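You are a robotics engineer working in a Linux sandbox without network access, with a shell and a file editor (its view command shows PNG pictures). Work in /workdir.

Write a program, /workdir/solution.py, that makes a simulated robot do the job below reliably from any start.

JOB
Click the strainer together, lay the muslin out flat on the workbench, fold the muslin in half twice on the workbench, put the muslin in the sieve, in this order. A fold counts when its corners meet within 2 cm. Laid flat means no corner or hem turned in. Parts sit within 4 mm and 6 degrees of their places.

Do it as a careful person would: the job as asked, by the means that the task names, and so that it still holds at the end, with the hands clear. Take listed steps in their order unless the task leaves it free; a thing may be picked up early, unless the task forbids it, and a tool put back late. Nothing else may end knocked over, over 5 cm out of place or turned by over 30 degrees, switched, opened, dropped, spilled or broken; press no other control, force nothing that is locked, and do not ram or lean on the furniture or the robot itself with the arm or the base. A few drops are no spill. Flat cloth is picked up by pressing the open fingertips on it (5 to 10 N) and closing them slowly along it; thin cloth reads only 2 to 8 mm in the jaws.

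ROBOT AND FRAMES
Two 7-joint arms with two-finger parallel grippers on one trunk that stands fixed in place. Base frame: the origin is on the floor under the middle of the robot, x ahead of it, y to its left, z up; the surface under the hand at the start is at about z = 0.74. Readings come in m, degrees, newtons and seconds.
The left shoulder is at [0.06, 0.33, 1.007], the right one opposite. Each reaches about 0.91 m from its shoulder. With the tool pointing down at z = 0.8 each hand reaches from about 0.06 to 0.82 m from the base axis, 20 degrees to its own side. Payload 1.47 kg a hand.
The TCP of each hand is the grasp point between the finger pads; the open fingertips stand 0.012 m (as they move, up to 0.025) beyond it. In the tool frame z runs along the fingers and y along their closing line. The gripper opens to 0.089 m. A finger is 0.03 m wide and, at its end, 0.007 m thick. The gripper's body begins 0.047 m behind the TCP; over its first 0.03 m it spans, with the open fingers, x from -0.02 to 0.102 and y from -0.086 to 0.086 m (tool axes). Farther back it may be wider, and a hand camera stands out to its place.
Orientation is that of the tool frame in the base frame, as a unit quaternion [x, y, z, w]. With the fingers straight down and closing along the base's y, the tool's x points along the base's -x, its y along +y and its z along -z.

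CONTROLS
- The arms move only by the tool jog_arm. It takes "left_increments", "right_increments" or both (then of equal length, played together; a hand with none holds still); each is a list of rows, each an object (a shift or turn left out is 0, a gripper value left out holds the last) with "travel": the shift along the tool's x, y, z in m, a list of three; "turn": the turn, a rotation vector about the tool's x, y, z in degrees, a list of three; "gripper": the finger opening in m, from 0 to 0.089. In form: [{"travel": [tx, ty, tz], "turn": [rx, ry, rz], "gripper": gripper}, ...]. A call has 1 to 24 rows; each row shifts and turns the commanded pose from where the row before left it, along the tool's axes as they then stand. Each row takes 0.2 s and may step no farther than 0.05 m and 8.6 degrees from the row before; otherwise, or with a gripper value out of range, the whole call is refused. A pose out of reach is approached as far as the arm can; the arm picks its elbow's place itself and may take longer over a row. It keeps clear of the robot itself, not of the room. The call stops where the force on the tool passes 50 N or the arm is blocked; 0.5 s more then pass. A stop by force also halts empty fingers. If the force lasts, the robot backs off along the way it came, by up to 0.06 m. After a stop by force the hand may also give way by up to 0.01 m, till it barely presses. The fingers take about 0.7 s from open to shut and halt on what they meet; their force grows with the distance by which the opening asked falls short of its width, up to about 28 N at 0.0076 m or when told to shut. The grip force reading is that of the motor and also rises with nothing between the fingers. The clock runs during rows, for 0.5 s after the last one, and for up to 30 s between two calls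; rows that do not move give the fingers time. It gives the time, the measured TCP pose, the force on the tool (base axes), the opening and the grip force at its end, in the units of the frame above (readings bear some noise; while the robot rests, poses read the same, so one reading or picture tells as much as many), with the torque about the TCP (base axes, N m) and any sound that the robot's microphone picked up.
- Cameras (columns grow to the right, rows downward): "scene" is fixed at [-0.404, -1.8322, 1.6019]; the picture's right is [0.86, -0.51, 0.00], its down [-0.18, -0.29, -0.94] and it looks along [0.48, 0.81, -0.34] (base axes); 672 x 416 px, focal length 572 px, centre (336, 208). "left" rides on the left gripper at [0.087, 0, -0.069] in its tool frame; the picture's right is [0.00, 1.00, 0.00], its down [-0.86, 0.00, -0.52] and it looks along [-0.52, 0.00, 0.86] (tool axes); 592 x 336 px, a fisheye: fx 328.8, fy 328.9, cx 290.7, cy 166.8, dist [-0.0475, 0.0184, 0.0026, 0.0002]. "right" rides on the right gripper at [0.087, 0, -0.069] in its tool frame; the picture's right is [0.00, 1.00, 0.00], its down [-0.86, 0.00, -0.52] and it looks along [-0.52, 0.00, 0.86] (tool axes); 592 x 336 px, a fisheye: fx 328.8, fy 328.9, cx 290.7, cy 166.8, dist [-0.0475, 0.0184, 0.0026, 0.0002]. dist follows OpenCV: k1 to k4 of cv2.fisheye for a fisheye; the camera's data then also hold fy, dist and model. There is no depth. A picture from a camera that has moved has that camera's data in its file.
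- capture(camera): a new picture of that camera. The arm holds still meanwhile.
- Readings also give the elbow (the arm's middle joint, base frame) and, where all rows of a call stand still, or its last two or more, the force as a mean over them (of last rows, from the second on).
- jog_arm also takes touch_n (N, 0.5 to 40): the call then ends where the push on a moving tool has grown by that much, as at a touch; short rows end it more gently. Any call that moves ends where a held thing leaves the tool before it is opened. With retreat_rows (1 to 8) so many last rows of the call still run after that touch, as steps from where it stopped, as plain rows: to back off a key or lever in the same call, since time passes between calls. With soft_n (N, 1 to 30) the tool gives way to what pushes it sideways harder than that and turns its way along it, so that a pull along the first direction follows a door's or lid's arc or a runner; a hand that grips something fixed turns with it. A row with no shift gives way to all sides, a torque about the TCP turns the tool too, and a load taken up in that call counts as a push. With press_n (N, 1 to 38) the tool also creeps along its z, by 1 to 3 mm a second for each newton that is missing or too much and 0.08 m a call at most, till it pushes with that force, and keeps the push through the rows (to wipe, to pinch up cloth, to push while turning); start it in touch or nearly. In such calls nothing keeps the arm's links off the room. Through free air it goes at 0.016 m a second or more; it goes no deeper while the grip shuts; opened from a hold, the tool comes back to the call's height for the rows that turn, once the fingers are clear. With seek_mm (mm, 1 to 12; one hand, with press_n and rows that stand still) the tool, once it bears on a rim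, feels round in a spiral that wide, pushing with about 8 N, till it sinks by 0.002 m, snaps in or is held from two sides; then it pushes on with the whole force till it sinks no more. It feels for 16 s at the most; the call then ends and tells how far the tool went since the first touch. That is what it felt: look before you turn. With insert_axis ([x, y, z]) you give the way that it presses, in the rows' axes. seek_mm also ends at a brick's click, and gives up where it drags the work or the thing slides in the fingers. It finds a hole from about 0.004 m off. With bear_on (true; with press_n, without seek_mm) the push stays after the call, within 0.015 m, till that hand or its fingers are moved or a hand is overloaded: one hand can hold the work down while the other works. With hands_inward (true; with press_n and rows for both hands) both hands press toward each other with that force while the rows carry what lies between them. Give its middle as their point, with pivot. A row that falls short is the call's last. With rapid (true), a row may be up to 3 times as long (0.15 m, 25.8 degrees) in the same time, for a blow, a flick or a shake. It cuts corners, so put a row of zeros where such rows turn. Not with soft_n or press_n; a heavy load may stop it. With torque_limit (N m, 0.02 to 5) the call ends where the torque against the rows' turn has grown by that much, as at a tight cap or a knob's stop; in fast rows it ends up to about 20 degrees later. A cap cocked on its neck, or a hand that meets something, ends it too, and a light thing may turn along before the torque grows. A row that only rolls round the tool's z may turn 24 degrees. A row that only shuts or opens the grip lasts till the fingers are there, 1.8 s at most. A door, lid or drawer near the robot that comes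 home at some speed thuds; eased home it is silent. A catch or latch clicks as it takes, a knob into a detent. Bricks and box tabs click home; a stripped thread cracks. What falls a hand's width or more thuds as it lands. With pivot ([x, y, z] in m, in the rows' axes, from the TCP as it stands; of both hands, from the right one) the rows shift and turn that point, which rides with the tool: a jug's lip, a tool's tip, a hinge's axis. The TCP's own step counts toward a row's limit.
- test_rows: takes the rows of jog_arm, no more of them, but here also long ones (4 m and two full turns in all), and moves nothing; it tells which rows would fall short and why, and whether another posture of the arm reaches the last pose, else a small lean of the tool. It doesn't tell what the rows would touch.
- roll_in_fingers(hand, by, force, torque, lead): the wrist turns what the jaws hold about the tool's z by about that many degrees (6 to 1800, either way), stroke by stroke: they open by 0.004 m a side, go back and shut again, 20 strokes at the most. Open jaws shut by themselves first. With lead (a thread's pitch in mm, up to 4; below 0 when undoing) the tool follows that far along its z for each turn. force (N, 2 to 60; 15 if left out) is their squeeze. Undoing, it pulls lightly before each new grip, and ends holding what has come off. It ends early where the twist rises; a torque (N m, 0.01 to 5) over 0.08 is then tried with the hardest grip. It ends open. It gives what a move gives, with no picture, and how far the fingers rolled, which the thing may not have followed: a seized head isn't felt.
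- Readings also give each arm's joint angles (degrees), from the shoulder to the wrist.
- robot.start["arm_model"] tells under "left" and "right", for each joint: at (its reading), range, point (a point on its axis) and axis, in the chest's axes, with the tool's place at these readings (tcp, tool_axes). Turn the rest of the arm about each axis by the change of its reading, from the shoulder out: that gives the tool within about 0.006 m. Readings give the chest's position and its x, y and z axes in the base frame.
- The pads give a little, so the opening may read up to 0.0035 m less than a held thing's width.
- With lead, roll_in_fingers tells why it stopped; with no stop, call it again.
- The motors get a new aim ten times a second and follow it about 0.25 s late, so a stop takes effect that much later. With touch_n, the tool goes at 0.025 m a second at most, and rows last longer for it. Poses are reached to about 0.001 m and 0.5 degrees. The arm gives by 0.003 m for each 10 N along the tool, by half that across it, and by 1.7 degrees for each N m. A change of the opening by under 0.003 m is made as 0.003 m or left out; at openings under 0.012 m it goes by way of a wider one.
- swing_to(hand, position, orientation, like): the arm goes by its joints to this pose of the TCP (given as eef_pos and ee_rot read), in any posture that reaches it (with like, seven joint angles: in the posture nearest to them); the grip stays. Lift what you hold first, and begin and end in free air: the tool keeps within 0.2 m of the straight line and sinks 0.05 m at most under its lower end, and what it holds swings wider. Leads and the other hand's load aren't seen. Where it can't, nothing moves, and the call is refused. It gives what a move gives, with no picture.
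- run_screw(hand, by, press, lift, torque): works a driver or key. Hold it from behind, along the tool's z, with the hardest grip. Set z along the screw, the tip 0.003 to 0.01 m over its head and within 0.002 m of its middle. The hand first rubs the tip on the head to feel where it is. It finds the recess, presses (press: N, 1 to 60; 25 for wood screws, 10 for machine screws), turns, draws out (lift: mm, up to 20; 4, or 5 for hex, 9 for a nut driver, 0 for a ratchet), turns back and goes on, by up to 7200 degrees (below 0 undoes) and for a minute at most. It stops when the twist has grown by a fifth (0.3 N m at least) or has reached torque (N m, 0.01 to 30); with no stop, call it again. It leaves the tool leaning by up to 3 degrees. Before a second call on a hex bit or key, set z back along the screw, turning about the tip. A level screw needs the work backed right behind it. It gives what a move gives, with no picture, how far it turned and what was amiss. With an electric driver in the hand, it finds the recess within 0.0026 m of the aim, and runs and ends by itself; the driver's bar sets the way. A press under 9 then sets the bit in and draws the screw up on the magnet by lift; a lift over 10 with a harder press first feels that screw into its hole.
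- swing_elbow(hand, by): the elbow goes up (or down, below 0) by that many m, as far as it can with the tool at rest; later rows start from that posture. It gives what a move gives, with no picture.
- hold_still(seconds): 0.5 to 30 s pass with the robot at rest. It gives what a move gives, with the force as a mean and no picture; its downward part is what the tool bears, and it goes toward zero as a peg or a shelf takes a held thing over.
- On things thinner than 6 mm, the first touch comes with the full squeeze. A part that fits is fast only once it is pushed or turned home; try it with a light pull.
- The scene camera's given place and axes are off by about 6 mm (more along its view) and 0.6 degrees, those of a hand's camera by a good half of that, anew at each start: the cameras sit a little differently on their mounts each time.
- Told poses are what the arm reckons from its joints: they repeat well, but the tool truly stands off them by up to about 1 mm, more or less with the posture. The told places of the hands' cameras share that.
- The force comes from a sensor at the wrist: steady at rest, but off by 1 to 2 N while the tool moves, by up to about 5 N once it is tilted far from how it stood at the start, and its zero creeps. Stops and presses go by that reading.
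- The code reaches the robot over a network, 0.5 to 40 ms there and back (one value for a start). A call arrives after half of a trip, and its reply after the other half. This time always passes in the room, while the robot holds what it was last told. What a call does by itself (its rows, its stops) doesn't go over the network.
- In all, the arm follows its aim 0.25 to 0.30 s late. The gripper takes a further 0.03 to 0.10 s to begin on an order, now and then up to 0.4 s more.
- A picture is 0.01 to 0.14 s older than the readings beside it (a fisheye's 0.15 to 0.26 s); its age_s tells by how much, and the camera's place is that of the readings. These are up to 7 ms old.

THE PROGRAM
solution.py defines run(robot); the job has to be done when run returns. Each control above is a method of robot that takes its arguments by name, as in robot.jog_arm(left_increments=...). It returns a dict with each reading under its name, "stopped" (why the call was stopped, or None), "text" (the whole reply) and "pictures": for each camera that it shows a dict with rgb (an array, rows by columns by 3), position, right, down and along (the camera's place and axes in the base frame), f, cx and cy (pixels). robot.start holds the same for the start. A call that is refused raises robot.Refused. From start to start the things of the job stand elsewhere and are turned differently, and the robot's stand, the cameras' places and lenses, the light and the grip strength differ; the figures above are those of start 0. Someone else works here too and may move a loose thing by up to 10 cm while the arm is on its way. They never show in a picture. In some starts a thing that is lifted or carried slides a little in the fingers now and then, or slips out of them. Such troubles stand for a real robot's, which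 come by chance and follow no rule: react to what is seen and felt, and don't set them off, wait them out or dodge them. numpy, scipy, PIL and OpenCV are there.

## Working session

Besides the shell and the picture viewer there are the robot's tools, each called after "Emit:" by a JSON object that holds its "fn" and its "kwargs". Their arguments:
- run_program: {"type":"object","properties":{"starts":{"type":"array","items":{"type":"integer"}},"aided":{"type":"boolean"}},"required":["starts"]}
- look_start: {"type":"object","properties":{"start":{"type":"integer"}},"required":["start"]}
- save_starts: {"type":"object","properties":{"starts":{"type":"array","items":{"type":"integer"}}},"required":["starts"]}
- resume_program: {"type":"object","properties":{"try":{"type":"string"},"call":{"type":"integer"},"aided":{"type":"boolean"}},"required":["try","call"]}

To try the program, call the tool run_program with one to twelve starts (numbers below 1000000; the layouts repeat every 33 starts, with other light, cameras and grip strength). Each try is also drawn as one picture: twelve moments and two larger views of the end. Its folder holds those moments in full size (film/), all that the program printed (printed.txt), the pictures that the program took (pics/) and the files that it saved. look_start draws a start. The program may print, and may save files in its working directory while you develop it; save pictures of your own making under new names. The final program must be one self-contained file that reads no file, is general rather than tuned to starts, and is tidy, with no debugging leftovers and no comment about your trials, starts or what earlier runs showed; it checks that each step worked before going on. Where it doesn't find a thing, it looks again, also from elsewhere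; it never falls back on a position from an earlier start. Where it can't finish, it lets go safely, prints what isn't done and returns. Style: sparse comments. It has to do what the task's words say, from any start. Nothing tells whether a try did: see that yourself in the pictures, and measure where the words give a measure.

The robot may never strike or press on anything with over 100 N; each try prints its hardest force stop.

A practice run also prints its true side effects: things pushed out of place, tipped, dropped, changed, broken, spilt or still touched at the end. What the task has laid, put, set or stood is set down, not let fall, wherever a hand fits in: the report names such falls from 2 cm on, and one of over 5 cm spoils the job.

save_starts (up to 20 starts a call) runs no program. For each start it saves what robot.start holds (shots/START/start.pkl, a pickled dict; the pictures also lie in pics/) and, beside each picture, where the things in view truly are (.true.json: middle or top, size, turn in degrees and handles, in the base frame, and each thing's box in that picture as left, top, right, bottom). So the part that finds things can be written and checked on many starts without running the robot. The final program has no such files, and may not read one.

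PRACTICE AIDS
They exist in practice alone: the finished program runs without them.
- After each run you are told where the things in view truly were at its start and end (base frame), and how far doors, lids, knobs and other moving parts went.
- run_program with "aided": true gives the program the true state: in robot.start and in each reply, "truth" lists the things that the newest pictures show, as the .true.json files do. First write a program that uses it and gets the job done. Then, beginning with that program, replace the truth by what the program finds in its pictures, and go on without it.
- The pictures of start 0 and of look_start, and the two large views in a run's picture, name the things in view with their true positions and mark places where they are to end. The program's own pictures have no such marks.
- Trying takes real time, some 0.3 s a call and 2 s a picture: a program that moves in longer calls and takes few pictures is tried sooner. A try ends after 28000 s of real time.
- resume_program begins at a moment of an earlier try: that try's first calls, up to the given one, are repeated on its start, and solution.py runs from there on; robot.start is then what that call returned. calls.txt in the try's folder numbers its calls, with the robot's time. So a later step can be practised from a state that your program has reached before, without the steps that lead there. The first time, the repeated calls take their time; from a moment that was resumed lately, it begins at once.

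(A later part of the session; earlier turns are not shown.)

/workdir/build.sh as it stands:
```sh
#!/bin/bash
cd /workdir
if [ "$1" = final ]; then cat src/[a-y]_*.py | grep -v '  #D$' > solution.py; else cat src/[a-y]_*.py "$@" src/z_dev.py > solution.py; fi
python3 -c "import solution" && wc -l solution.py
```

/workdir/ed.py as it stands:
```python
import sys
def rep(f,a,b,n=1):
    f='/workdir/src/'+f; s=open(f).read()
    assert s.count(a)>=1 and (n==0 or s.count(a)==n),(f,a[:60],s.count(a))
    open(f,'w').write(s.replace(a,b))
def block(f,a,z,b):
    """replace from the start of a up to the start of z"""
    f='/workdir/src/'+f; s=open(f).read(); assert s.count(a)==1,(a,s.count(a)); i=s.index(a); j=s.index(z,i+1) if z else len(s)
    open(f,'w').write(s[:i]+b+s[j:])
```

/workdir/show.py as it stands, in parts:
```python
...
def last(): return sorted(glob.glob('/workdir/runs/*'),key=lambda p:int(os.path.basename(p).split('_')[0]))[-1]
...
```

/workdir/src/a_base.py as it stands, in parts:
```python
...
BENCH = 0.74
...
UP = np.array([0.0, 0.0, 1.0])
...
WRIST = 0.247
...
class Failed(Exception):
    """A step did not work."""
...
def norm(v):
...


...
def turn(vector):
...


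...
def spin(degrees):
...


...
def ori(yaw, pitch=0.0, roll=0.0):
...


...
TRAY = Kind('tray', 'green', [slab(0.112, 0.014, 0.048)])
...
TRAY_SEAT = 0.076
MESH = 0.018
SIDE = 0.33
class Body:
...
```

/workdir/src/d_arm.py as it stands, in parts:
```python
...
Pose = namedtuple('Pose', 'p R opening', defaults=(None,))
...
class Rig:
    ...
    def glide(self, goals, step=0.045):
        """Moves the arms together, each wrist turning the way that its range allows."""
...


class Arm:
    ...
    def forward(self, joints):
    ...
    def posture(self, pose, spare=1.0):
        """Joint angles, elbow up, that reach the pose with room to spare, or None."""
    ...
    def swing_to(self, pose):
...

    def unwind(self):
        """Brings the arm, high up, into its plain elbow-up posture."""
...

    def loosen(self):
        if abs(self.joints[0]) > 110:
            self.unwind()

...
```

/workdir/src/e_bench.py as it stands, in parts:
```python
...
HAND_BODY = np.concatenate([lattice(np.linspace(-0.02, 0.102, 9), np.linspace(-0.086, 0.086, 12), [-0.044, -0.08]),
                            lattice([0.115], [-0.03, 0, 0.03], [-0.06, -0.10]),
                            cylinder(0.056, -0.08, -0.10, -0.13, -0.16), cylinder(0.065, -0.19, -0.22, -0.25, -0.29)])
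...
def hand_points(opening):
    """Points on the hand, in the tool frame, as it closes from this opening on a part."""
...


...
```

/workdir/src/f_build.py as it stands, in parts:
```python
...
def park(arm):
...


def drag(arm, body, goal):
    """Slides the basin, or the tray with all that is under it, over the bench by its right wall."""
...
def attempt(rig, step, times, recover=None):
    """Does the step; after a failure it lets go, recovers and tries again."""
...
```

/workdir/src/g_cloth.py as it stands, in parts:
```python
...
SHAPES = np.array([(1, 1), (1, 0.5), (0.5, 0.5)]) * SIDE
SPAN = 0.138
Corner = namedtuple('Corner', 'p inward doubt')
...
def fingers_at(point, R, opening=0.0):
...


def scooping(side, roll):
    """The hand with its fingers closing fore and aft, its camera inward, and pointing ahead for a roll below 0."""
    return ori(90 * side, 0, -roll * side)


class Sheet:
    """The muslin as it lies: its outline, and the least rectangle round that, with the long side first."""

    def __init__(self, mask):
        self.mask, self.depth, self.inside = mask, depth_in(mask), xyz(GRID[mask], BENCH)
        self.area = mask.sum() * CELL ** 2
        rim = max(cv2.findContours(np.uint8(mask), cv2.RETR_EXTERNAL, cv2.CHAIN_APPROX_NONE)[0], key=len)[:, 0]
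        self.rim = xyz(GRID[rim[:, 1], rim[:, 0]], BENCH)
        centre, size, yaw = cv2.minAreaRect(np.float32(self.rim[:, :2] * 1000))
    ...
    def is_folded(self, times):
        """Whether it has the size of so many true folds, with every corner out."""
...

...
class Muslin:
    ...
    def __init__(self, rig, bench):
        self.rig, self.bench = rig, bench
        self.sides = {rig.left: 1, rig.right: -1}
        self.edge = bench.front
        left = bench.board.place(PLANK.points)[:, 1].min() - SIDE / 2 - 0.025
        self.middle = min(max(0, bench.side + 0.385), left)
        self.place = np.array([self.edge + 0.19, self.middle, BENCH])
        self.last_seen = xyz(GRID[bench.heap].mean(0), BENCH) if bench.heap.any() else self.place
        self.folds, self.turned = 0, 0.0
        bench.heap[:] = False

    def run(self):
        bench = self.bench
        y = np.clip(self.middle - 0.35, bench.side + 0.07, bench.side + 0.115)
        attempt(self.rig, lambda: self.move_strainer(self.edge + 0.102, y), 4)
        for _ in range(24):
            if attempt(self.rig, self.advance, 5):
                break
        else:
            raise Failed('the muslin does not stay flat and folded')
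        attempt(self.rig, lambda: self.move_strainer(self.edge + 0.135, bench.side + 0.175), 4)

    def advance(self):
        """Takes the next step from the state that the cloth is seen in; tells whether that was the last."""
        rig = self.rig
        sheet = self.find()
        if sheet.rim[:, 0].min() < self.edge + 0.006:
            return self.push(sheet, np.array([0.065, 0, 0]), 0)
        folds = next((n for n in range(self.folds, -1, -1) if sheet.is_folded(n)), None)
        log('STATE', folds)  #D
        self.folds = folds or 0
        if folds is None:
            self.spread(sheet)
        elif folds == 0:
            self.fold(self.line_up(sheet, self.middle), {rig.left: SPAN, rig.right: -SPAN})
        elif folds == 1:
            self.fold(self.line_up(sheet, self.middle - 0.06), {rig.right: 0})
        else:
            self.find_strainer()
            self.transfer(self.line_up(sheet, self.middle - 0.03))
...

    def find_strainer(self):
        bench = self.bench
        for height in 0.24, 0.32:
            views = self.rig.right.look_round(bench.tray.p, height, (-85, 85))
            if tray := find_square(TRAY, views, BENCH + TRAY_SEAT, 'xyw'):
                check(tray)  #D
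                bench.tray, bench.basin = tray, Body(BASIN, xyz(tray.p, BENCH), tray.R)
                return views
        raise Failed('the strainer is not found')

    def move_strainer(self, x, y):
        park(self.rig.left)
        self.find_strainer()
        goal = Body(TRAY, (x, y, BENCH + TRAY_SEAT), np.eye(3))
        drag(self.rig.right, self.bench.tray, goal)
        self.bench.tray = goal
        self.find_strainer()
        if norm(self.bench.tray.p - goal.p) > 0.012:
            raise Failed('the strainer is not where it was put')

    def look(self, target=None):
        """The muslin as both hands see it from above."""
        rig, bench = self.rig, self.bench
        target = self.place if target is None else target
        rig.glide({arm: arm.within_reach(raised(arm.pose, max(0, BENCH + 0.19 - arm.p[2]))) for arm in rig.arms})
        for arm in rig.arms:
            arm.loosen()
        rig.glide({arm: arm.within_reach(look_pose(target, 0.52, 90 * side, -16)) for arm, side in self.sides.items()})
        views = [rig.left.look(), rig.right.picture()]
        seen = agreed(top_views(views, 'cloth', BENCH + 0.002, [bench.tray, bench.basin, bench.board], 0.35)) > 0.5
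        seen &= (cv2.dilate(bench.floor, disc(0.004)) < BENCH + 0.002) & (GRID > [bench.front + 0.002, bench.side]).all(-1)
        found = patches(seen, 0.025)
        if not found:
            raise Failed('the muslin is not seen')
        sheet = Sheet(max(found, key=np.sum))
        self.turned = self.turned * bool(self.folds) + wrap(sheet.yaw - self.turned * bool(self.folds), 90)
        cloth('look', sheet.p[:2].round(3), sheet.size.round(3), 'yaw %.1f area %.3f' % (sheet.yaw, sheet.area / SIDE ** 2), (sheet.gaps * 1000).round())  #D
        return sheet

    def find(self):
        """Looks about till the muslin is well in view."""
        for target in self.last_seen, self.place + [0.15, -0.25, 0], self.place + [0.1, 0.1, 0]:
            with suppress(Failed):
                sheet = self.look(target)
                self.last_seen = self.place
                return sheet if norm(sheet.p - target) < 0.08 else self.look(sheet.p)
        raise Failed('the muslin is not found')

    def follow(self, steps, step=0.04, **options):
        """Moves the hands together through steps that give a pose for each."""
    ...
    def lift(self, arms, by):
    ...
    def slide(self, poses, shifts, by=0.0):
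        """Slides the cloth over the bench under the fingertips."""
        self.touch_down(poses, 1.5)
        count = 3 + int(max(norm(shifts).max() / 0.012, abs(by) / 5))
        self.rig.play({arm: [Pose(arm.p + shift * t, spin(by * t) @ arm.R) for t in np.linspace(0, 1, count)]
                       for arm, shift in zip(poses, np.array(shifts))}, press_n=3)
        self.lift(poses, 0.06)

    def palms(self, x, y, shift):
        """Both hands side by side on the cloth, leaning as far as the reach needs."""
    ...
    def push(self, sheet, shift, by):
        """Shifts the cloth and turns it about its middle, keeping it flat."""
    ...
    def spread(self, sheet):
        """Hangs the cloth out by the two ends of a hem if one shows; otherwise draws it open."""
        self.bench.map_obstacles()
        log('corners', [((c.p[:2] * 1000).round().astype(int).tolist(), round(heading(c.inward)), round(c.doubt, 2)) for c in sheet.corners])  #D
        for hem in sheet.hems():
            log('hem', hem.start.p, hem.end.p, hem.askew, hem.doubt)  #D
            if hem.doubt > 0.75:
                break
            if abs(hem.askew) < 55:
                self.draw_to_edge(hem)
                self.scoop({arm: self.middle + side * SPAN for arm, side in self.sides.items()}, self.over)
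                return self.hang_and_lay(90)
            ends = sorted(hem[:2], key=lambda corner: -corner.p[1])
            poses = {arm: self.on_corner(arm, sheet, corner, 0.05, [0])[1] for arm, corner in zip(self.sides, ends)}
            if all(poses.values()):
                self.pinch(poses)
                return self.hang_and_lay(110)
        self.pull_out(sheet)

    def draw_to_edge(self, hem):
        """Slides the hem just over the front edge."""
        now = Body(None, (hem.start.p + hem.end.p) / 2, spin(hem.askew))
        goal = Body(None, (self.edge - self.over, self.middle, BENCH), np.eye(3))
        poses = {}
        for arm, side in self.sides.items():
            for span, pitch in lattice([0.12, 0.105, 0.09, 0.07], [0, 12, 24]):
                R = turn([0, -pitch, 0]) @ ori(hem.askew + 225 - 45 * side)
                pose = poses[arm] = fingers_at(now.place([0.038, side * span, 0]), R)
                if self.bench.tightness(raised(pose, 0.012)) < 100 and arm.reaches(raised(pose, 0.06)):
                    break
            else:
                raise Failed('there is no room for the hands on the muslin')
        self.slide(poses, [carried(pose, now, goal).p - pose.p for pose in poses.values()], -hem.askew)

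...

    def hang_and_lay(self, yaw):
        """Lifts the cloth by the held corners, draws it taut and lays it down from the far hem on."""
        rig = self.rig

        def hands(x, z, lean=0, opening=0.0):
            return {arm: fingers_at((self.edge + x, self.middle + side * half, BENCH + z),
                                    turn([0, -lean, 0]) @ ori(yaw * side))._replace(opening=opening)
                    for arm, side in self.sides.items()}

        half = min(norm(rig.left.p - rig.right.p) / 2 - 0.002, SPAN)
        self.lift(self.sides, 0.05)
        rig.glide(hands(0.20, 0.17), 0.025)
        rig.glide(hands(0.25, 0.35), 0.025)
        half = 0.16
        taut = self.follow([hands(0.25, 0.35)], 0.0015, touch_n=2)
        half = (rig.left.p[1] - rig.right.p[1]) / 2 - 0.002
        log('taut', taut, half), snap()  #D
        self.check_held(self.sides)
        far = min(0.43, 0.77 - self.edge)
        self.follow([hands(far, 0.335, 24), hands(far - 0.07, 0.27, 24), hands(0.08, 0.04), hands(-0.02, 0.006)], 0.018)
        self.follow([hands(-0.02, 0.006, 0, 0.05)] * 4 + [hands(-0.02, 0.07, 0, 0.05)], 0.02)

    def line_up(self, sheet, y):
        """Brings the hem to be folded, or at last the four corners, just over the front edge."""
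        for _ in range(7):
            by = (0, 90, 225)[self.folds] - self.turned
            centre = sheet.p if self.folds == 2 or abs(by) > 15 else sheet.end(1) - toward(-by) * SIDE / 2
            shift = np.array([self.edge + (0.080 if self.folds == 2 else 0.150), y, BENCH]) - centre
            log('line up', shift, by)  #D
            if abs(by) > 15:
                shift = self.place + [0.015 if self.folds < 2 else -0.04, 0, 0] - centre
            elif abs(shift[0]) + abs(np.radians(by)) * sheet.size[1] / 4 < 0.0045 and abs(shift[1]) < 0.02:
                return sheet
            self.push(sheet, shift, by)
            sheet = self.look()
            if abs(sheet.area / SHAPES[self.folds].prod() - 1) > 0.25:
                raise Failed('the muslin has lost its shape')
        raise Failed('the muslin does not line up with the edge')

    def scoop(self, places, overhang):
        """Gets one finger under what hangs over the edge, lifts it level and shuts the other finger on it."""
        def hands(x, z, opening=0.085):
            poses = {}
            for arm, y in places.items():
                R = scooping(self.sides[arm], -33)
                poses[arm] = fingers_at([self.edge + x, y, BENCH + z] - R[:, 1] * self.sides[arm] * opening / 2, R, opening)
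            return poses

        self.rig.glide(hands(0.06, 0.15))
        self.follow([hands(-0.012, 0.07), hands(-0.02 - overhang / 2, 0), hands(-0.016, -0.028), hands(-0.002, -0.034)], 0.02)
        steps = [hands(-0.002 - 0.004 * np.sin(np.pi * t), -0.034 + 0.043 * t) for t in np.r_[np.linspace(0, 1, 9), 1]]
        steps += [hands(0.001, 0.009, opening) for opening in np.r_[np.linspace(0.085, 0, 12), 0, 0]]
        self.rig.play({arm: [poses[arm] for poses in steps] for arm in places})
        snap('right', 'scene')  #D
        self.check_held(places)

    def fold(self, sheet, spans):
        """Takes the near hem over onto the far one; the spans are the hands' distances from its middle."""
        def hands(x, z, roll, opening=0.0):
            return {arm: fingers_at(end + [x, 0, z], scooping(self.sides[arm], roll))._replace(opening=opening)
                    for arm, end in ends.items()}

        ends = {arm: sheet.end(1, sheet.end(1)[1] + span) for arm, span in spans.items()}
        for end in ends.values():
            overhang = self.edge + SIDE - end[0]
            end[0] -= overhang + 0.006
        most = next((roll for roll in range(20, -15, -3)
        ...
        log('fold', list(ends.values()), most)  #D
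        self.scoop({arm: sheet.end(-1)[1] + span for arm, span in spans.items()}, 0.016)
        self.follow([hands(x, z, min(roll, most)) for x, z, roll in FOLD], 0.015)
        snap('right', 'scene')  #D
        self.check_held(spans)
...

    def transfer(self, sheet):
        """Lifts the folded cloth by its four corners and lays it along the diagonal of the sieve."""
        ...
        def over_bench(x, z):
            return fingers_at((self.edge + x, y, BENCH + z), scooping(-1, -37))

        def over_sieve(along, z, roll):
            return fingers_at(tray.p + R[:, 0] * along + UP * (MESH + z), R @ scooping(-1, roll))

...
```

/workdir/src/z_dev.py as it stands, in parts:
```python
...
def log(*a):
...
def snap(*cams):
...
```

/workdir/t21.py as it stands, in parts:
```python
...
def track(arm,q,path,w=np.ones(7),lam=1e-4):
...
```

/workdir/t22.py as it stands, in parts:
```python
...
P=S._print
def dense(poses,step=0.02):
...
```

```bash
cd /workdir; cat > e1.py <<'EOF'
from ed import *
f='g_cloth.py'
block(f,'def scooping(','class Sheet','''def edgewise(point, side, roll, opening=0.0):
    """The near fingertip at the point, the camera inward, the fingers pointing ahead for a roll below 0."""
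    near_shoulder = max(0, point[1] * side - np.interp(point[0], [0.23, 0.28, 0.36], [0.130, 0.155, 0.25]))
    R = turn([side * np.degrees(near_shoulder / WRIST), 0, 0]) @ ori(90 * side, 0, -roll * side)
    return fingers_at(point - R[:, 1] * side * opening / 2, R, opening)


''')
rep(f,"SPAN = 0.138","SPAN = 0.141")
rep(f,"- SIDE / 2 - 0.025","- SIDE / 2 - 0.02")
block(f,'    def run(self):','    def find_strainer','''    def run(self):
        side = self.bench.side
        attempt(self.rig, lambda: self.move_strainer(self.edge + 0.102, np.clip(self.middle - 0.36, side + 0.07, side + 0.115)), 4)
        if not any(attempt(self.rig, self.advance, 5) for _ in range(30)):
            raise Failed('the muslin does not stay flat and folded')

    def advance(self):
        """Takes the next step from the state that the cloth is seen in; tells whether that was the last."""
        rig, side = self.rig, self.bench.side
        sheet = self.find()
        if sheet.rim[:, 0].min() < self.edge + 0.006:
            self.push(sheet, np.array([0.065, 0, 0]), 0)
            return False
        folds = next((n for n in range(self.folds, -1, -1) if sheet.is_folded(n)), None)
        log('STATE', folds)  #D
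        self.folds = folds or 0
        if folds is None:
            self.spread(sheet)
        elif folds == 0:
            self.fold(self.line_up(sheet, self.middle), {rig.left: SPAN, rig.right: -SPAN})
        elif folds == 1:
            self.fold(self.line_up(sheet, max(-0.07, side + 0.345)), {rig.right: 0})
        else:
            self.move_strainer(max(self.edge + 0.125, 0.48), side + 0.125)
            self.transfer(self.line_up(self.find(), max(-0.05, side + 0.385)))
        return folds == 2

''')
block(f,'    def move_strainer(','    def look(','''    def move_strainer(self, x, y):
        goal = Body(TRAY, (x, y, BENCH + TRAY_SEAT), np.eye(3))
        park(self.rig.left)
        for _ in range(3):
            self.find_strainer()
            if norm(self.bench.tray.p - goal.p) < 0.012:
                return
            drag(self.rig.right, self.bench.tray, goal)
            self.bench.tray = goal
        raise Failed('the strainer is not where it was put')

''')
rep(f,'''        self.lift(poses, 0.06)

    def palms''','''        self.turned += by
        self.lift(poses, 0.06)

    def palms''')
rep(f,"(self.edge - self.over, self.middle, BENCH)","(self.edge - OVERHANG, self.middle, BENCH)")
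rep(f,"for arm, side in self.sides.items()}, self.over)","for arm, side in self.sides.items()})")
rep(f,"SPAN = 0.141\n","SPAN = 0.141\nOVERHANG = 0.014\n")
rep(f,"for arm, span in spans.items()}, 0.016)","for arm, span in spans.items()})")
rep(f,"return self.hang_and_lay(90)","return self.hang_and_lay(0, 0.05)")
rep(f,"return self.hang_and_lay(110)","return self.hang_and_lay(20, -0.02)")
block(f,'    def hang_and_lay(','    def line_up','''    def hang_and_lay(self, splay, end):
        """Lifts the cloth by the held corners, draws it taut and lays it down from the far hem on."""
        rig = self.rig

        def hands(x, z, roll=0, opening=0.0):
            points = {arm: (self.edge + x, self.middle + side * half, BENCH + z) for arm, side in self.sides.items()}
            return {arm: fingers_at(points[arm], spin(splay * side) @ edgewise(points[arm], side, roll).R)._replace(opening=opening)
                    for arm, side in self.sides.items()}

        half = min(norm(rig.left.p - rig.right.p) / 2, SPAN - splay / 1500)
        self.follow([{arm: Pose(arm.p + [0.03, 0, 0.04], arm.R) for arm in rig.arms}], 0.02)
        rig.glide(hands(0.20, 0.17), 0.025)
        rig.glide(hands(0.25, 0.35), 0.025)
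        half = 0.16
        taut = self.follow([hands(0.25, 0.35)], 0.0015, touch_n=2)
        half = (rig.left.p[1] - rig.right.p[1]) / 2 - 0.003
        log('taut', taut, half), snap()  #D
        far = min(0.45, 0.77 - self.edge)
        self.follow([hands(far, 0.335, -24), hands(far - 0.07, 0.27, -24), hands(0.11, 0.05, -15), hands(end, 0.006, -15)], 0.018)
        self.follow([hands(end, 0.006, -15, 0.04)] * 4 + [hands(end - 0.02, 0.02, -15, 0.04), hands(end - 0.02, 0.08, 0, 0.04)], 0.015)

''')
block(f,'    def scoop(','        steps = [hands(-0.002 -','''    def scoop(self, places, overhang=OVERHANG):
        """Gets one finger under what hangs over the edge, lifts it level and shuts the other finger on it."""
        def hands(x, z, opening=0.085):
            return {arm: edgewise((self.edge + x, y, BENCH + z), self.sides[arm], -33, opening) for arm, y in places.items()}

        for arm in self.sides:
            arm.unwind()
        for arm, pose in hands(-0.012, 0.14).items():
            arm.swing_to(pose)
        low = np.interp(self.edge, [0.24, 0.27], [-0.022, -0.032])
        self.follow([hands(-0.02 - overhang / 2, 0), hands(-0.016, low + 0.005), hands(-0.002, low)], 0.02)
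''')
rep(f,"-0.034 + 0.043 * t)","low + (0.009 - low) * t)")
rep(f,'''            return {arm: fingers_at(end + [x, 0, z], scooping(self.sides[arm], roll))._replace(opening=opening)
                    for arm, end in ends.items()}''','''            return {arm: edgewise(end + [x, 0, z], self.sides[arm], roll)._replace(opening=opening) for arm, end in ends.items()}''')
rep(f,"return fingers_at((self.edge + x, y, BENCH + z), scooping(-1, -37))","return edgewise((self.edge + x, y, BENCH + z), -1, -37)")
rep(f,"R @ scooping(-1, roll))","R @ ori(-90, 0, roll))")
rep(f,"0.080 if self.folds == 2 else 0.150","0.080 if self.folds == 2 else SIDE / 2 - OVERHANG")
rep(f,"norm(sheet.p - target) < 0.08","norm(sheet.p - target) < 0.115")
rep('d_arm.py',"if abs(self.joints[0]) > 110:","if abs(self.joints[0]) > 100 or abs(self.joints[2]) > 70 or self.joints[5] < 0:")
EOF
python3 e1.py; ./build.sh; cat > t25.py <<'EOF'
from t23 import *
f=lambda Q:'j4 %3.0f %3.0f j6 %3.0f 1,3,5,7: %3.0f %3.0f %3.0f %3.0f'%(Q[:,3].min(),Q[:,3].max(),Q[:,5].min(),*np.abs(Q[:,[0,2,4,6]]).max(0))
for edge in 0.23,0.28,0.38:
  for side in -0.35,-0.45,-0.55:
    y=max(-0.05,side+0.385); tp=np.array([max(edge+0.125,0.48),side+0.125,BENCH+TRAY_SEAT]); R=spin(-45)
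    ob=lambda x,z,r=-37,o=0:edgewise((edge+x,y,BENCH+z),-1,r,o)
    osv=lambda a,z,r:fingers_at(tp+R[:,0]*a+UP*(MESH+z),R@ori(-90,0,r))
    q0=arm.posture(ob(-0.012,0.14,-33,0.085))
    Q=track(arm,q0,dense([ob(-0.012,0.14,-33,0.085),ob(-0.002,-0.03,-33,0.085),ob(0,0.009,-33),ob(0.01,0.06),ob(0.09,0.22),ob(0.18,0.35),osv(0.135,0.255,-35),osv(0.115,0.196,-35),osv(0.056,0.127,-42),osv(-0.023,0.059,-42),osv(-0.058,0.025,-33),osv(-0.1,0.09,-33)]))
    P(edge,side,f(Q),Q[-1].round())
for edge,mid in (0.23,0),(0.23,0.035),(0.28,-0.055),(0.38,0.035):
    L,Rr=[edgewise((edge-0.012,mid+s*SPAN,BENCH+0.14),s,-33,0.085) for s in (1,-1)]
    ql,qr=rig.left.posture(L),rig.right.posture(Rr); P(edge,mid,ql,qr)
    pl=HAND_BODY@L.R.T+L.p
    for t in np.linspace(0.4,1,7):
        p,Rm,_,_=arm.forward(arm.posture(arm.rest)*(1-t)+qr*t); pr=hand_points(0.085)@Rm.T+p
        P('  %.3f/%.3f'%(norm(pl[:,None]-pr).min(),pr[:,2].min()),end='')
    P()
EOF
python3 t25.py
```

```text
1835 solution.py
0.23 -0.35 j4 113 146 j6  31 1,3,5,7:  78  34  74  49 [ 63. -15. -16. 140. -42.  64.  25.]
0.23 -0.45 j4 117 162 j6  30 1,3,5,7:  73  42  88  57 [ 54. -30. -21. 152. -50.  62.  17.]
0.23 -0.55 j4 115 162 j6  30 1,3,5,7:  73  55  88  57 [ 43. -43. -28. 159. -59.  60.   6.]
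0.28 -0.35 j4 113 144 j6  29 1,3,5,7:  71  29  78  45 [ 57. -15. -11. 140. -41.  63.  24.]
0.28 -0.45 j4 117 159 j6  27 1,3,5,7:  62  35  94  54 [ 47. -29. -15. 152. -48.  59.  15.]
0.28 -0.55 j4 116 160 j6  27 1,3,5,7:  62  48  94  54 [ 36. -41. -23. 160. -56.  56.   3.]
0.38 -0.35 j4 100 141 j6  23 1,3,5,7:  60  22  80  36 [ 48. -11.  -6. 137. -40.  60.  21.]
0.38 -0.45 j4 113 151 j6  21 1,3,5,7:  47  27  99  46 [ 37. -24.  -8. 149. -45.  54.  12.]
0.38 -0.55 j4 112 157 j6  21 1,3,5,7:  47  36  99  46 [ 27. -33. -17. 156. -52.  48.   0.]
0.23 0 [ 68.1153 -53.0806  -0.053  172.6425 -38.8642  55.9511  -1.6077] [ 68.1212 -53.0983  -0.0559 172.6256 -38.8519  56.0061  -1.5985]
  0.174/0.979  0.129/0.962  0.090/0.944  0.070/0.927  0.058/0.909  0.045/0.890  0.040/0.871
0.23 0.035 [ 69.7637 -54.1166  -0.0235 172.3693 -38.6936  64.6727  -5.4407] [ 69.2622 -44.6741  -0.0622 168.7737 -41.049   50.9458   4.3932]
  0.193/0.975  0.145/0.958  0.097/0.941  0.065/0.924  0.046/0.907  0.036/0.889  0.037/0.872
0.28 -0.055 [ 58.604  -33.151   -0.0372 162.8095 -45.0749  41.0786   0.9806] [ 52.1197 -52.1727  -0.0624 173.0579 -41.4062  52.9851 -17.2676]
  0.140/0.978  0.104/0.960  0.081/0.943  0.057/0.925  0.052/0.907  0.044/0.888  0.037/0.869
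0.38 0.035 [ 26.3196 -31.3426   0.1771 165.2696 -42.1418  21.0667 -27.1212] [ 38.1537 -21.2045   0.0581 155.841  -48.5997  26.645  -11.1494]
  0.226/0.972  0.191/0.955  0.158/0.939  0.121/0.922  0.096/0.906  0.073/0.889  0.052/0.872
```

Emit:
{"fn": "run_program", "kwargs": {"starts": [9,32,16,15,14,2,20,18,7,12], "aided": true}}

```text
start 9: the program ran to its end; ended at 808 s after 485 calls; force stops 0; side effects: none; picture: runs/053_start9/film.png
truly, at the start (base frame, m): catch basin middle [0.369, -0.296, 0.758], turned -91.0 degrees; mesh tray middle [0.507, 0.458, 0.769], turned -100.0 degrees; drain plug middle [0.298, 0.296, 0.766], turned -138.0 degrees; stand leg middle [0.399, 0.246, 0.79], turned 129.0 degrees; stand leg middle [0.388, 0.289, 0.79], turned 115.0 degrees; stand leg middle [0.324, 0.494, 0.781], turned -28.0 degrees; stand leg middle [0.471, 0.292, 0.79], turned -114.0 degrees; muslin middle [0.611, -0.287, 0.76], its own corners [[0.703, -0.225, 0.741], [0.667, -0.337, 0.741], [0.614, -0.439, 0.756], [0.481, -0.223, 0.746]], 34% lying open; workbench top [0.63, 0.3, 0.74], turned -90.0 degrees; sieve top [0.507, 0.458, 0.764], turned -100.0 degrees; strainer board middle [0.455, 0.355, 0.751], turned -90.0 degrees
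truly, at the end (base frame, m): catch basin middle [0.478, -0.323, 0.758], turned -90.0 degrees; mesh tray middle [0.479, -0.323, 0.84], turned -180.0 degrees; stand leg middle [0.56, -0.241, 0.787], turned -88.0 degrees; stand leg middle [0.396, -0.241, 0.787], turned -160.0 degrees; muslin middle [0.492, -0.331, 0.84], its own corners [[0.406, -0.27, 0.848], [0.419, -0.262, 0.835], [0.417, -0.255, 0.85], [0.42, -0.267, 0.846]], 27% lying open; workbench top [0.63, 0.3, 0.74], turned -90.0 degrees; sieve top [0.479, -0.323, 0.835], turned -90.0 degrees; strainer board middle [0.455, 0.355, 0.751], turned -90.0 degrees
trying again: the muslin is not in the fingers

start 32: the program ran to its end; ended at 884 s after 516 calls; force stops 0; side effects: none; picture: runs/053_start32/film.png
truly, at the start (base frame, m): catch basin middle [0.366, -0.158, 0.758], turned -90.0 degrees; mesh tray middle [0.55, 0.393, 0.769], turned 75.0 degrees; drain plug middle [0.298, 0.494, 0.766], turned 126.0 degrees; stand leg middle [0.347, 0.444, 0.79], turned -93.0 degrees; stand leg middle [0.271, 0.593, 0.781], turned 58.0 degrees; stand leg middle [0.348, 0.324, 0.79], turned 3.0 degrees; stand leg middle [0.319, 0.398, 0.79], turned 39.0 degrees; muslin middle [0.611, -0.188, 0.759], its own corners [[0.703, -0.125, 0.741], [0.667, -0.237, 0.741], [0.618, -0.339, 0.752], [0.48, -0.121, 0.742]], 35% lying open; workbench top [0.63, 0.4, 0.74], turned -90.0 degrees; sieve top [0.549, 0.394, 0.764], turned 75.0 degrees
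truly, at the end (base frame, m): catch basin middle [0.477, -0.225, 0.758], turned -90.0 degrees; mesh tray middle [0.478, -0.225, 0.84], turned 0.0 degrees; stand leg middle [0.395, -0.143, 0.787], turned -152.0 degrees; stand leg middle [0.559, -0.143, 0.787], turned -16.0 degrees; stand leg middle [0.396, -0.307, 0.787], turned -57.0 degrees; stand leg middle [0.56, -0.307, 0.787], turned -22.0 degrees; muslin middle [0.504, -0.238, 0.845], its own corners [[0.401, -0.172, 0.835], [0.439, -0.216, 0.835], [0.411, -0.16, 0.835], [0.469, -0.192, 0.836]], 26% lying open; workbench top [0.63, 0.4, 0.74], turned -90.0 degrees; sieve top [0.478, -0.225, 0.835], turned -90.0 degrees; strainer board middle [0.452, 0.439, 0.751], turned -90.0 degrees
truly, parts that move: light switch rocker turns from -7 (shut) to 7 (open) degrees: 7 at the start, 7 to 7 on the way, 7 at the end
trying again: the muslin is not in the fingers

start 16: the program ran to its end; ended at 1111 s after 695 calls; force stops 0; side effects: none; picture: runs/053_start16/film.png
truly, at the start (base frame, m): catch basin middle [0.408, -0.144, 0.758], turned -91.0 degrees; mesh tray middle [0.605, 0.517, 0.773], turned 177.0 degrees; drain plug middle [0.322, 0.587, 0.757], turned 13.0 degrees; stand leg middle [0.404, 0.567, 0.79], turned 39.0 degrees; stand leg middle [0.341, 0.524, 0.79], turned -31.0 degrees; stand leg middle [0.569, 0.345, 0.79], turned 38.0 degrees; stand leg middle [0.429, 0.354, 0.79], turned -122.0 degrees; muslin middle [0.66, -0.188, 0.759], its own corners [[0.753, -0.125, 0.741], [0.717, -0.237, 0.741], [0.666, -0.339, 0.754], [0.53, -0.122, 0.742]], 35% lying open; workbench top [0.68, 0.4, 0.74], turned -90.0 degrees; sieve top [0.605, 0.517, 0.767],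 turned 177.0 degrees; strainer board middle [0.519, 0.469, 0.751], turned -89.0 degrees
truly, at the end (base frame, m): catch basin middle [0.476, -0.224, 0.758], turned -90.0 degrees; mesh tray middle [0.477, -0.224, 0.84], turned 90.0 degrees; drain plug middle [0.476, -0.224, 0.763], turned -77.0 degrees; stand leg middle [0.557, -0.141, 0.787], turned -20.0 degrees; stand leg middle [0.393, -0.142, 0.787], turned -108.0 degrees; stand leg middle [0.559, -0.305, 0.787], turned -7.0 degrees; stand leg middle [0.395, -0.306, 0.787], turned 164.0 degrees; muslin middle [0.488, -0.23, 0.84], its own corners [[0.4, -0.164, 0.848], [0.416, -0.161, 0.835], [0.415, -0.154, 0.85], [0.426, -0.155, 0.846]], 27% lying open; workbench top [0.68, 0.4, 0.74], turned -90.0 degrees; sieve top [0.477, -0.224, 0.835], turned -90.0 degrees; strainer board middle [0.519, 0.469, 0.751], turned -89.0 degrees
trying again: the leg did not go in
trying again: stopped in row 11 (left hand): the held thing left the tool; the commanded pose is now the measured one
trying again: the muslin does not lie folded in the sieve
trying again: the muslin is not found
trying again: the muslin is not found
trying again: the muslin is not found
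not done: lay the muslin flat, fold it twice and put it in the sieve (the muslin is not found)

start 15: the program ran to its end; ended at 1439 s after 879 calls; force stops 0; side effects: none; picture: runs/053_start15/film.png
truly, at the start (base frame, m): catch basin middle [0.417, -0.297, 0.758], turned -87.0 degrees; mesh tray middle [0.601, 0.312, 0.773], turned -83.0 degrees; drain plug middle [0.423, 0.393, 0.757], turned 174.0 degrees; stand leg middle [0.339, 0.306, 0.79], turned 75.0 degrees; stand leg middle [0.355, 0.115, 0.781], turned -6.0 degrees; stand leg middle [0.41, 0.252, 0.79], turned 51.0 degrees; stand leg middle [0.413, 0.332, 0.79], turned 52.0 degrees; muslin middle [0.661, -0.388, 0.759], its own corners [[0.753, -0.326, 0.741], [0.717, -0.437, 0.741], [0.665, -0.538, 0.757], [0.531, -0.317, 0.742]], 35% lying open; workbench top [0.68, 0.2, 0.74], turned -90.0 degrees; sieve top [0.601, 0.312, 0.767], turned -83.0 degrees; strainer board middle [0.505, 0.255, 0.751], turned -90.0 degrees
truly, at the end (base frame, m): catch basin middle [0.477, -0.423, 0.758], turned -89.0 degrees; mesh tray middle [0.479, -0.423, 0.84], turned -89.0 degrees; drain plug middle [0.477, -0.423, 0.763], turned 112.0 degrees; stand leg middle [0.394, -0.342, 0.787], turned 28.0 degrees; stand leg middle [0.558, -0.34, 0.787], turned 23.0 degrees; muslin middle [0.485, -0.424, 0.837], its own corners [[0.401, -0.355, 0.838], [0.404, -0.354, 0.835], [0.409, -0.347, 0.835], [0.405, -0.349, 0.838]], 27% lying open; workbench top [0.68, 0.2, 0.74], turned -90.0 degrees; sieve top [0.479, -0.423, 0.835], turned -89.0 degrees; strainer board middle [0.505, 0.255, 0.751], turned -90.0 degrees
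trying again: the muslin does not lie folded in the sieve
not done: lay the muslin flat, fold it twice and put it in the sieve (the muslin does not stay flat and folded)

start 14: the program ran to its end; ended at 770 s after 444 calls; force stops 0; side effects: none; picture: runs/053_start14/film.png
truly, at the start (base frame, m): catch basin middle [0.421, -0.212, 0.758], turned -91.0 degrees; mesh tray middle [0.606, 0.398, 0.769], turned 1.0 degrees; drain plug middle [0.408, 0.288, 0.766], turned -171.0 degrees; stand leg middle [0.409, 0.518, 0.751], turned 151.0 degrees; stand leg middle [0.36, 0.469, 0.751], turned -161.0 degrees; stand leg middle [0.375, 0.339, 0.79], turned 92.0 degrees; stand leg middle [0.313, 0.318, 0.781], turned 28.0 degrees; muslin middle [0.661, -0.237, 0.76], its own corners [[0.753, -0.175, 0.741], [0.717, -0.287, 0.741], [0.666, -0.388, 0.755], [0.532, -0.17, 0.748]], 34% lying open; workbench top [0.68, 0.35, 0.74], turned -90.0 degrees; sieve top [0.606, 0.398, 0.764], turned 1.0 degrees; strainer board middle [0.535, 0.306, 0.751], turned -89.0 degrees; strainer leaflet middle [0.872, 0.102, 0.873], turned -83.0 degrees
truly, at the end (base frame, m): catch basin middle [0.477, -0.276, 0.758], turned -90.0 degrees; mesh tray middle [0.478, -0.275, 0.84], turned 0.0 degrees; stand leg middle [0.395, -0.194, 0.787], turned 151.0 degrees; stand leg middle [0.559, -0.194, 0.787], turned 45.0 degrees; muslin middle [0.502, -0.302, 0.849], its own corners [[0.412, -0.209, 0.835], [0.454, -0.299, 0.835], [0.425, -0.21, 0.835], [0.494, -0.287, 0.852]], 24% lying open; workbench top [0.68, 0.35, 0.74], turned -90.0 degrees; sieve top [0.478, -0.275, 0.835], turned -90.0 degrees; strainer board middle [0.535, 0.306, 0.751],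 turned -89.0 degrees

start 2: the program ran to its end; ended at 1071 s after 733 calls; force stops 0; side effects: none; picture: runs/053_start2/film.png
truly, at the start (base frame, m): catch basin middle [0.52, -0.145, 0.758], turned -83.0 degrees; mesh tray middle [0.713, 0.388, 0.769], turned 89.0 degrees; drain plug middle [0.631, 0.539, 0.766], turned -17.0 degrees; stand leg middle [0.542, 0.548, 0.79], turned -2.0 degrees; stand leg middle [0.571, 0.46, 0.79], turned 176.0 degrees; stand leg middle [0.398, 0.591, 0.751], turned -90.0 degrees; stand leg middle [0.411, 0.384, 0.781], turned 101.0 degrees; muslin middle [0.761, -0.187, 0.76], its own corners [[0.853, -0.125, 0.741], [0.817, -0.237, 0.741], [0.764, -0.337, 0.76], [0.629, -0.12, 0.741]], 34% lying open; workbench top [0.78, 0.4, 0.74], turned -90.0 degrees; sieve top [0.713, 0.388, 0.764], turned 89.0 degrees; strainer board middle [0.629, 0.447, 0.751], turned -89.0 degrees
truly, at the end (base frame, m): catch basin middle [0.525, 0.029, 0.758], turned -90.0 degrees; mesh tray middle [0.711, 0.385, 0.769], turned 88.0 degrees; drain plug middle [0.525, 0.029, 0.763], turned -77.0 degrees; stand leg middle [0.443, 0.112, 0.787], turned -61.0 degrees; stand leg middle [0.606, -0.053, 0.787], turned 130.0 degrees; stand leg middle [0.621, 0.341, 0.772], turned 180.0 degrees; stand leg middle [0.442, -0.052, 0.787], turned 40.0 degrees; muslin middle [0.761, -0.186, 0.759], its own corners [[0.853, -0.125, 0.741], [0.817, -0.237, 0.741], [0.763, -0.337, 0.761], [0.634, -0.098, 0.741]], 35% lying open; workbench top [0.78, 0.4, 0.74], turned -90.0 degrees; sieve top [0.711, 0.386, 0.764], turned 88.0 degrees; strainer board middle [0.629, 0.447, 0.751], turned -89.0 degrees
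trying again: stopped in row 5 (left hand): the held thing left the tool; the commanded pose is now the measured one
trying again: swing_to was refused: it found no way there; nothing moved
trying again: no further part is seen within reach
trying again: no further part is seen within reach
trying again: no further part is seen within reach
trying again: no further part is seen within reach
not done: click the strainer together; lay the muslin flat, fold it twice and put it in the sieve (no further part is seen within reach)

start 20: the program ran to its end; ended at 851 s after 541 calls; force stops 0; side effects: none; picture: runs/053_start20/film.png
truly, at the start (base frame, m): catch basin middle [0.528, -0.315, 0.758], turned -92.0 degrees; mesh tray middle [0.685, 0.409, 0.769], turned -74.0 degrees; drain plug middle [0.537, 0.164, 0.753], turned -61.0 degrees; stand leg middle [0.523, 0.433, 0.79], turned -82.0 degrees; stand leg middle [0.616, 0.232, 0.79], turned -37.0 degrees; stand leg middle [0.405, 0.278, 0.751], turned -91.0 degrees; stand leg middle [0.414, 0.329, 0.781], turned 92.0 degrees; muslin middle [0.761, -0.337, 0.76], its own corners [[0.853, -0.275, 0.741], [0.817, -0.387, 0.741], [0.765, -0.486, 0.759], [0.64, -0.275, 0.759]], 33% lying open; workbench top [0.78, 0.25, 0.74], turned -90.0 degrees; sieve top [0.685, 0.409, 0.764], turned -74.0 degrees
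truly, at the end (base frame, m): catch basin middle [0.501, -0.375, 0.758], turned -90.0 degrees; mesh tray middle [0.502, -0.375, 0.84], turned -90.0 degrees; drain plug middle [0.501, -0.375, 0.763], turned -27.0 degrees; stand leg middle [0.419, -0.293, 0.787], turned -129.0 degrees; stand leg middle [0.42, -0.457, 0.787], turned -79.0 degrees; stand leg middle [0.583, -0.292, 0.787], turned 26.0 degrees; muslin middle [0.517, -0.38, 0.838], its own corners [[0.426, -0.313, 0.835], [0.435, -0.305, 0.835], [0.441, -0.308, 0.836], [0.445, -0.301, 0.837]], 27% lying open; workbench top [0.78, 0.25, 0.74], turned -90.0 degrees; sieve top [0.502, -0.375, 0.835], turned -90.0 degrees; strainer board middle [0.628, 0.322, 0.751], turned -88.0 degrees
trying again: the muslin does not lie folded in the sieve
trying again: the muslin is not found
trying again: the muslin is not found
trying again: the muslin is not found
not done: lay the muslin flat, fold it twice and put it in the sieve (the muslin is not found)

start 18: the program ran to its end; ended at 858 s after 547 calls; force stops 0; side effects: none; picture: runs/053_start18/film.png
truly, at the start (base frame, m): catch basin middle [0.517, -0.324, 0.758], turned -87.0 degrees; mesh tray middle [0.683, 0.333, 0.773], turned -84.0 degrees; drain plug middle [0.46, 0.353, 0.766], turned -125.0 degrees; stand leg middle [0.4, 0.287, 0.751], turned 95.0 degrees; stand leg middle [0.533, 0.351, 0.79], turned -51.0 degrees; stand leg middle [0.518, 0.294, 0.79], turned 28.0 degrees; stand leg middle [0.588, 0.066, 0.781], turned -146.0 degrees; muslin middle [0.761, -0.338, 0.759], its own corners [[0.853, -0.275, 0.741], [0.817, -0.387, 0.741], [0.768, -0.489, 0.752], [0.63, -0.271, 0.742]], 35% lying open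; workbench top [0.78, 0.25, 0.74], turned -90.0 degrees; sieve top [0.683, 0.333, 0.767], turned -84.0 degrees; strainer board middle [0.623, 0.327, 0.751], turned -84.0 degrees
truly, at the end (base frame, m): catch basin middle [0.504, -0.374, 0.758], turned -90.0 degrees; mesh tray middle [0.505, -0.374, 0.84], turned -90.0 degrees; drain plug middle [0.504, -0.374, 0.763], turned -168.0 degrees; stand leg middle [0.585, -0.291, 0.787], turned -133.0 degrees; stand leg middle [0.421, -0.293, 0.787], turned -81.0 degrees; stand leg middle [0.587, -0.455, 0.787], turned -2.0 degrees; stand leg middle [0.423, -0.457, 0.787], turned -174.0 degrees; muslin middle [0.513, -0.383, 0.839], its own corners [[0.435, -0.304, 0.836], [0.438, -0.303, 0.835], [0.442, -0.302, 0.836], [0.447, -0.299, 0.838]], 26% lying open; workbench top [0.78, 0.25, 0.74], turned -90.0 degrees; sieve top [0.505, -0.374, 0.835], turned -90.0 degrees; strainer board middle [0.623, 0.327, 0.751], turned -84.0 degrees
trying again: the muslin does not lie folded in the sieve
trying again: the muslin is not found
trying again: the muslin is not found
trying again: the muslin is not found
not done: lay the muslin flat, fold it twice and put it in the sieve (the muslin is not found)

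start 7: the program ran to its end; ended at 824 s after 486 calls; force stops 0; side effects: none; picture: runs/053_start7/film.png
truly, at the start (base frame, m): catch basin middle [0.373, -0.278, 0.758], turned -96.0 degrees; mesh tray middle [0.542, 0.324, 0.773], turned -176.0 degrees; drain plug middle [0.372, 0.362, 0.766], turned 169.0 degrees; stand leg middle [0.347, 0.491, 0.79], turned -60.0 degrees; stand leg middle [0.313, 0.399, 0.79], turned -170.0 degrees; stand leg middle [0.281, 0.35, 0.79], turned -53.0 degrees; stand leg middle [0.336, 0.25, 0.79], turned 113.0 degrees; muslin middle [0.611, -0.288, 0.76], its own corners [[0.703, -0.225, 0.741], [0.667, -0.337, 0.741], [0.616, -0.435, 0.761], [0.49, -0.223, 0.759]], 33% lying open; workbench top [0.63, 0.3, 0.74], turned -90.0 degrees; sieve top [0.542, 0.324, 0.767], turned -176.0 degrees; strainer board middle [0.451, 0.353, 0.751], turned -99.0 degrees; strainer leaflet middle [0.808, 0.068, 0.873], turned -90.0 degrees
truly, at the end (base frame, m): catch basin middle [0.478, -0.323, 0.758], turned -90.0 degrees; mesh tray middle [0.479, -0.323, 0.84], turned -180.0 degrees; stand leg middle [0.56, -0.241, 0.787], turned -121.0 degrees; stand leg middle [0.396, -0.242, 0.787], turned 130.0 degrees; stand leg middle [0.56, -0.405, 0.787], turned -99.0 degrees; stand leg middle [0.396, -0.406, 0.787], turned 69.0 degrees; muslin middle [0.485, -0.334, 0.838], its own corners [[0.395, -0.272, 0.838], [0.424, -0.248, 0.835], [0.408, -0.255, 0.835], [0.44, -0.288, 0.836]], 27% lying open; workbench top [0.63, 0.3, 0.74], turned -90.0 degrees; sieve top [0.479, -0.323, 0.835], turned -90.0 degrees; strainer board middle [0.451, 0.353, 0.751], turned -99.0 degrees

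start 12: the program ran to its end; ended at 913 s after 532 calls; force stops 0; side effects: none; picture: runs/053_start12/film.png
truly, at the start (base frame, m): catch basin middle [0.419, -0.261, 0.758], turned -84.0 degrees; mesh tray middle [0.564, 0.269, 0.769], turned -99.0 degrees; drain plug middle [0.293, 0.352, 0.753], turned 94.0 degrees; stand leg middle [0.425, 0.453, 0.79], turned 41.0 degrees; stand leg middle [0.473, 0.457, 0.79], turned -19.0 degrees; stand leg middle [0.373, 0.542, 0.781], turned 126.0 degrees; stand leg middle [0.375, 0.43, 0.79], turned -6.0 degrees; muslin middle [0.661, -0.238, 0.759], its own corners [[0.753, -0.175, 0.741], [0.717, -0.287, 0.741], [0.668, -0.389, 0.752], [0.53, -0.171, 0.742]], 35% lying open; workbench top [0.68, 0.35, 0.74], turned -90.0 degrees; sieve top [0.564, 0.269, 0.764], turned -99.0 degrees; strainer board middle [0.505, 0.405, 0.751], turned -90.0 degrees
truly, at the end (base frame, m): catch basin middle [0.481, -0.276, 0.758], turned -90.0 degrees; mesh tray middle [0.483, -0.276, 0.84], turned -90.0 degrees; stand leg middle [0.4, -0.194, 0.787], turned -80.0 degrees; stand leg middle [0.564, -0.194, 0.787], turned 52.0 degrees; muslin middle [0.5, -0.283, 0.839], its own corners [[0.402, -0.219, 0.835], [0.415, -0.202, 0.835], [0.432, -0.202, 0.837], [0.439, -0.209, 0.838]], 28% lying open; workbench top [0.68, 0.35, 0.74], turned -90.0 degrees; sieve top [0.483, -0.276, 0.835], turned -90.0 degrees; strainer board middle [0.505, 0.405, 0.751], turned -90.0 degrees
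trying again: stopped in row 19 (left hand): the held thing left the tool; the commanded pose is now the measured one
```

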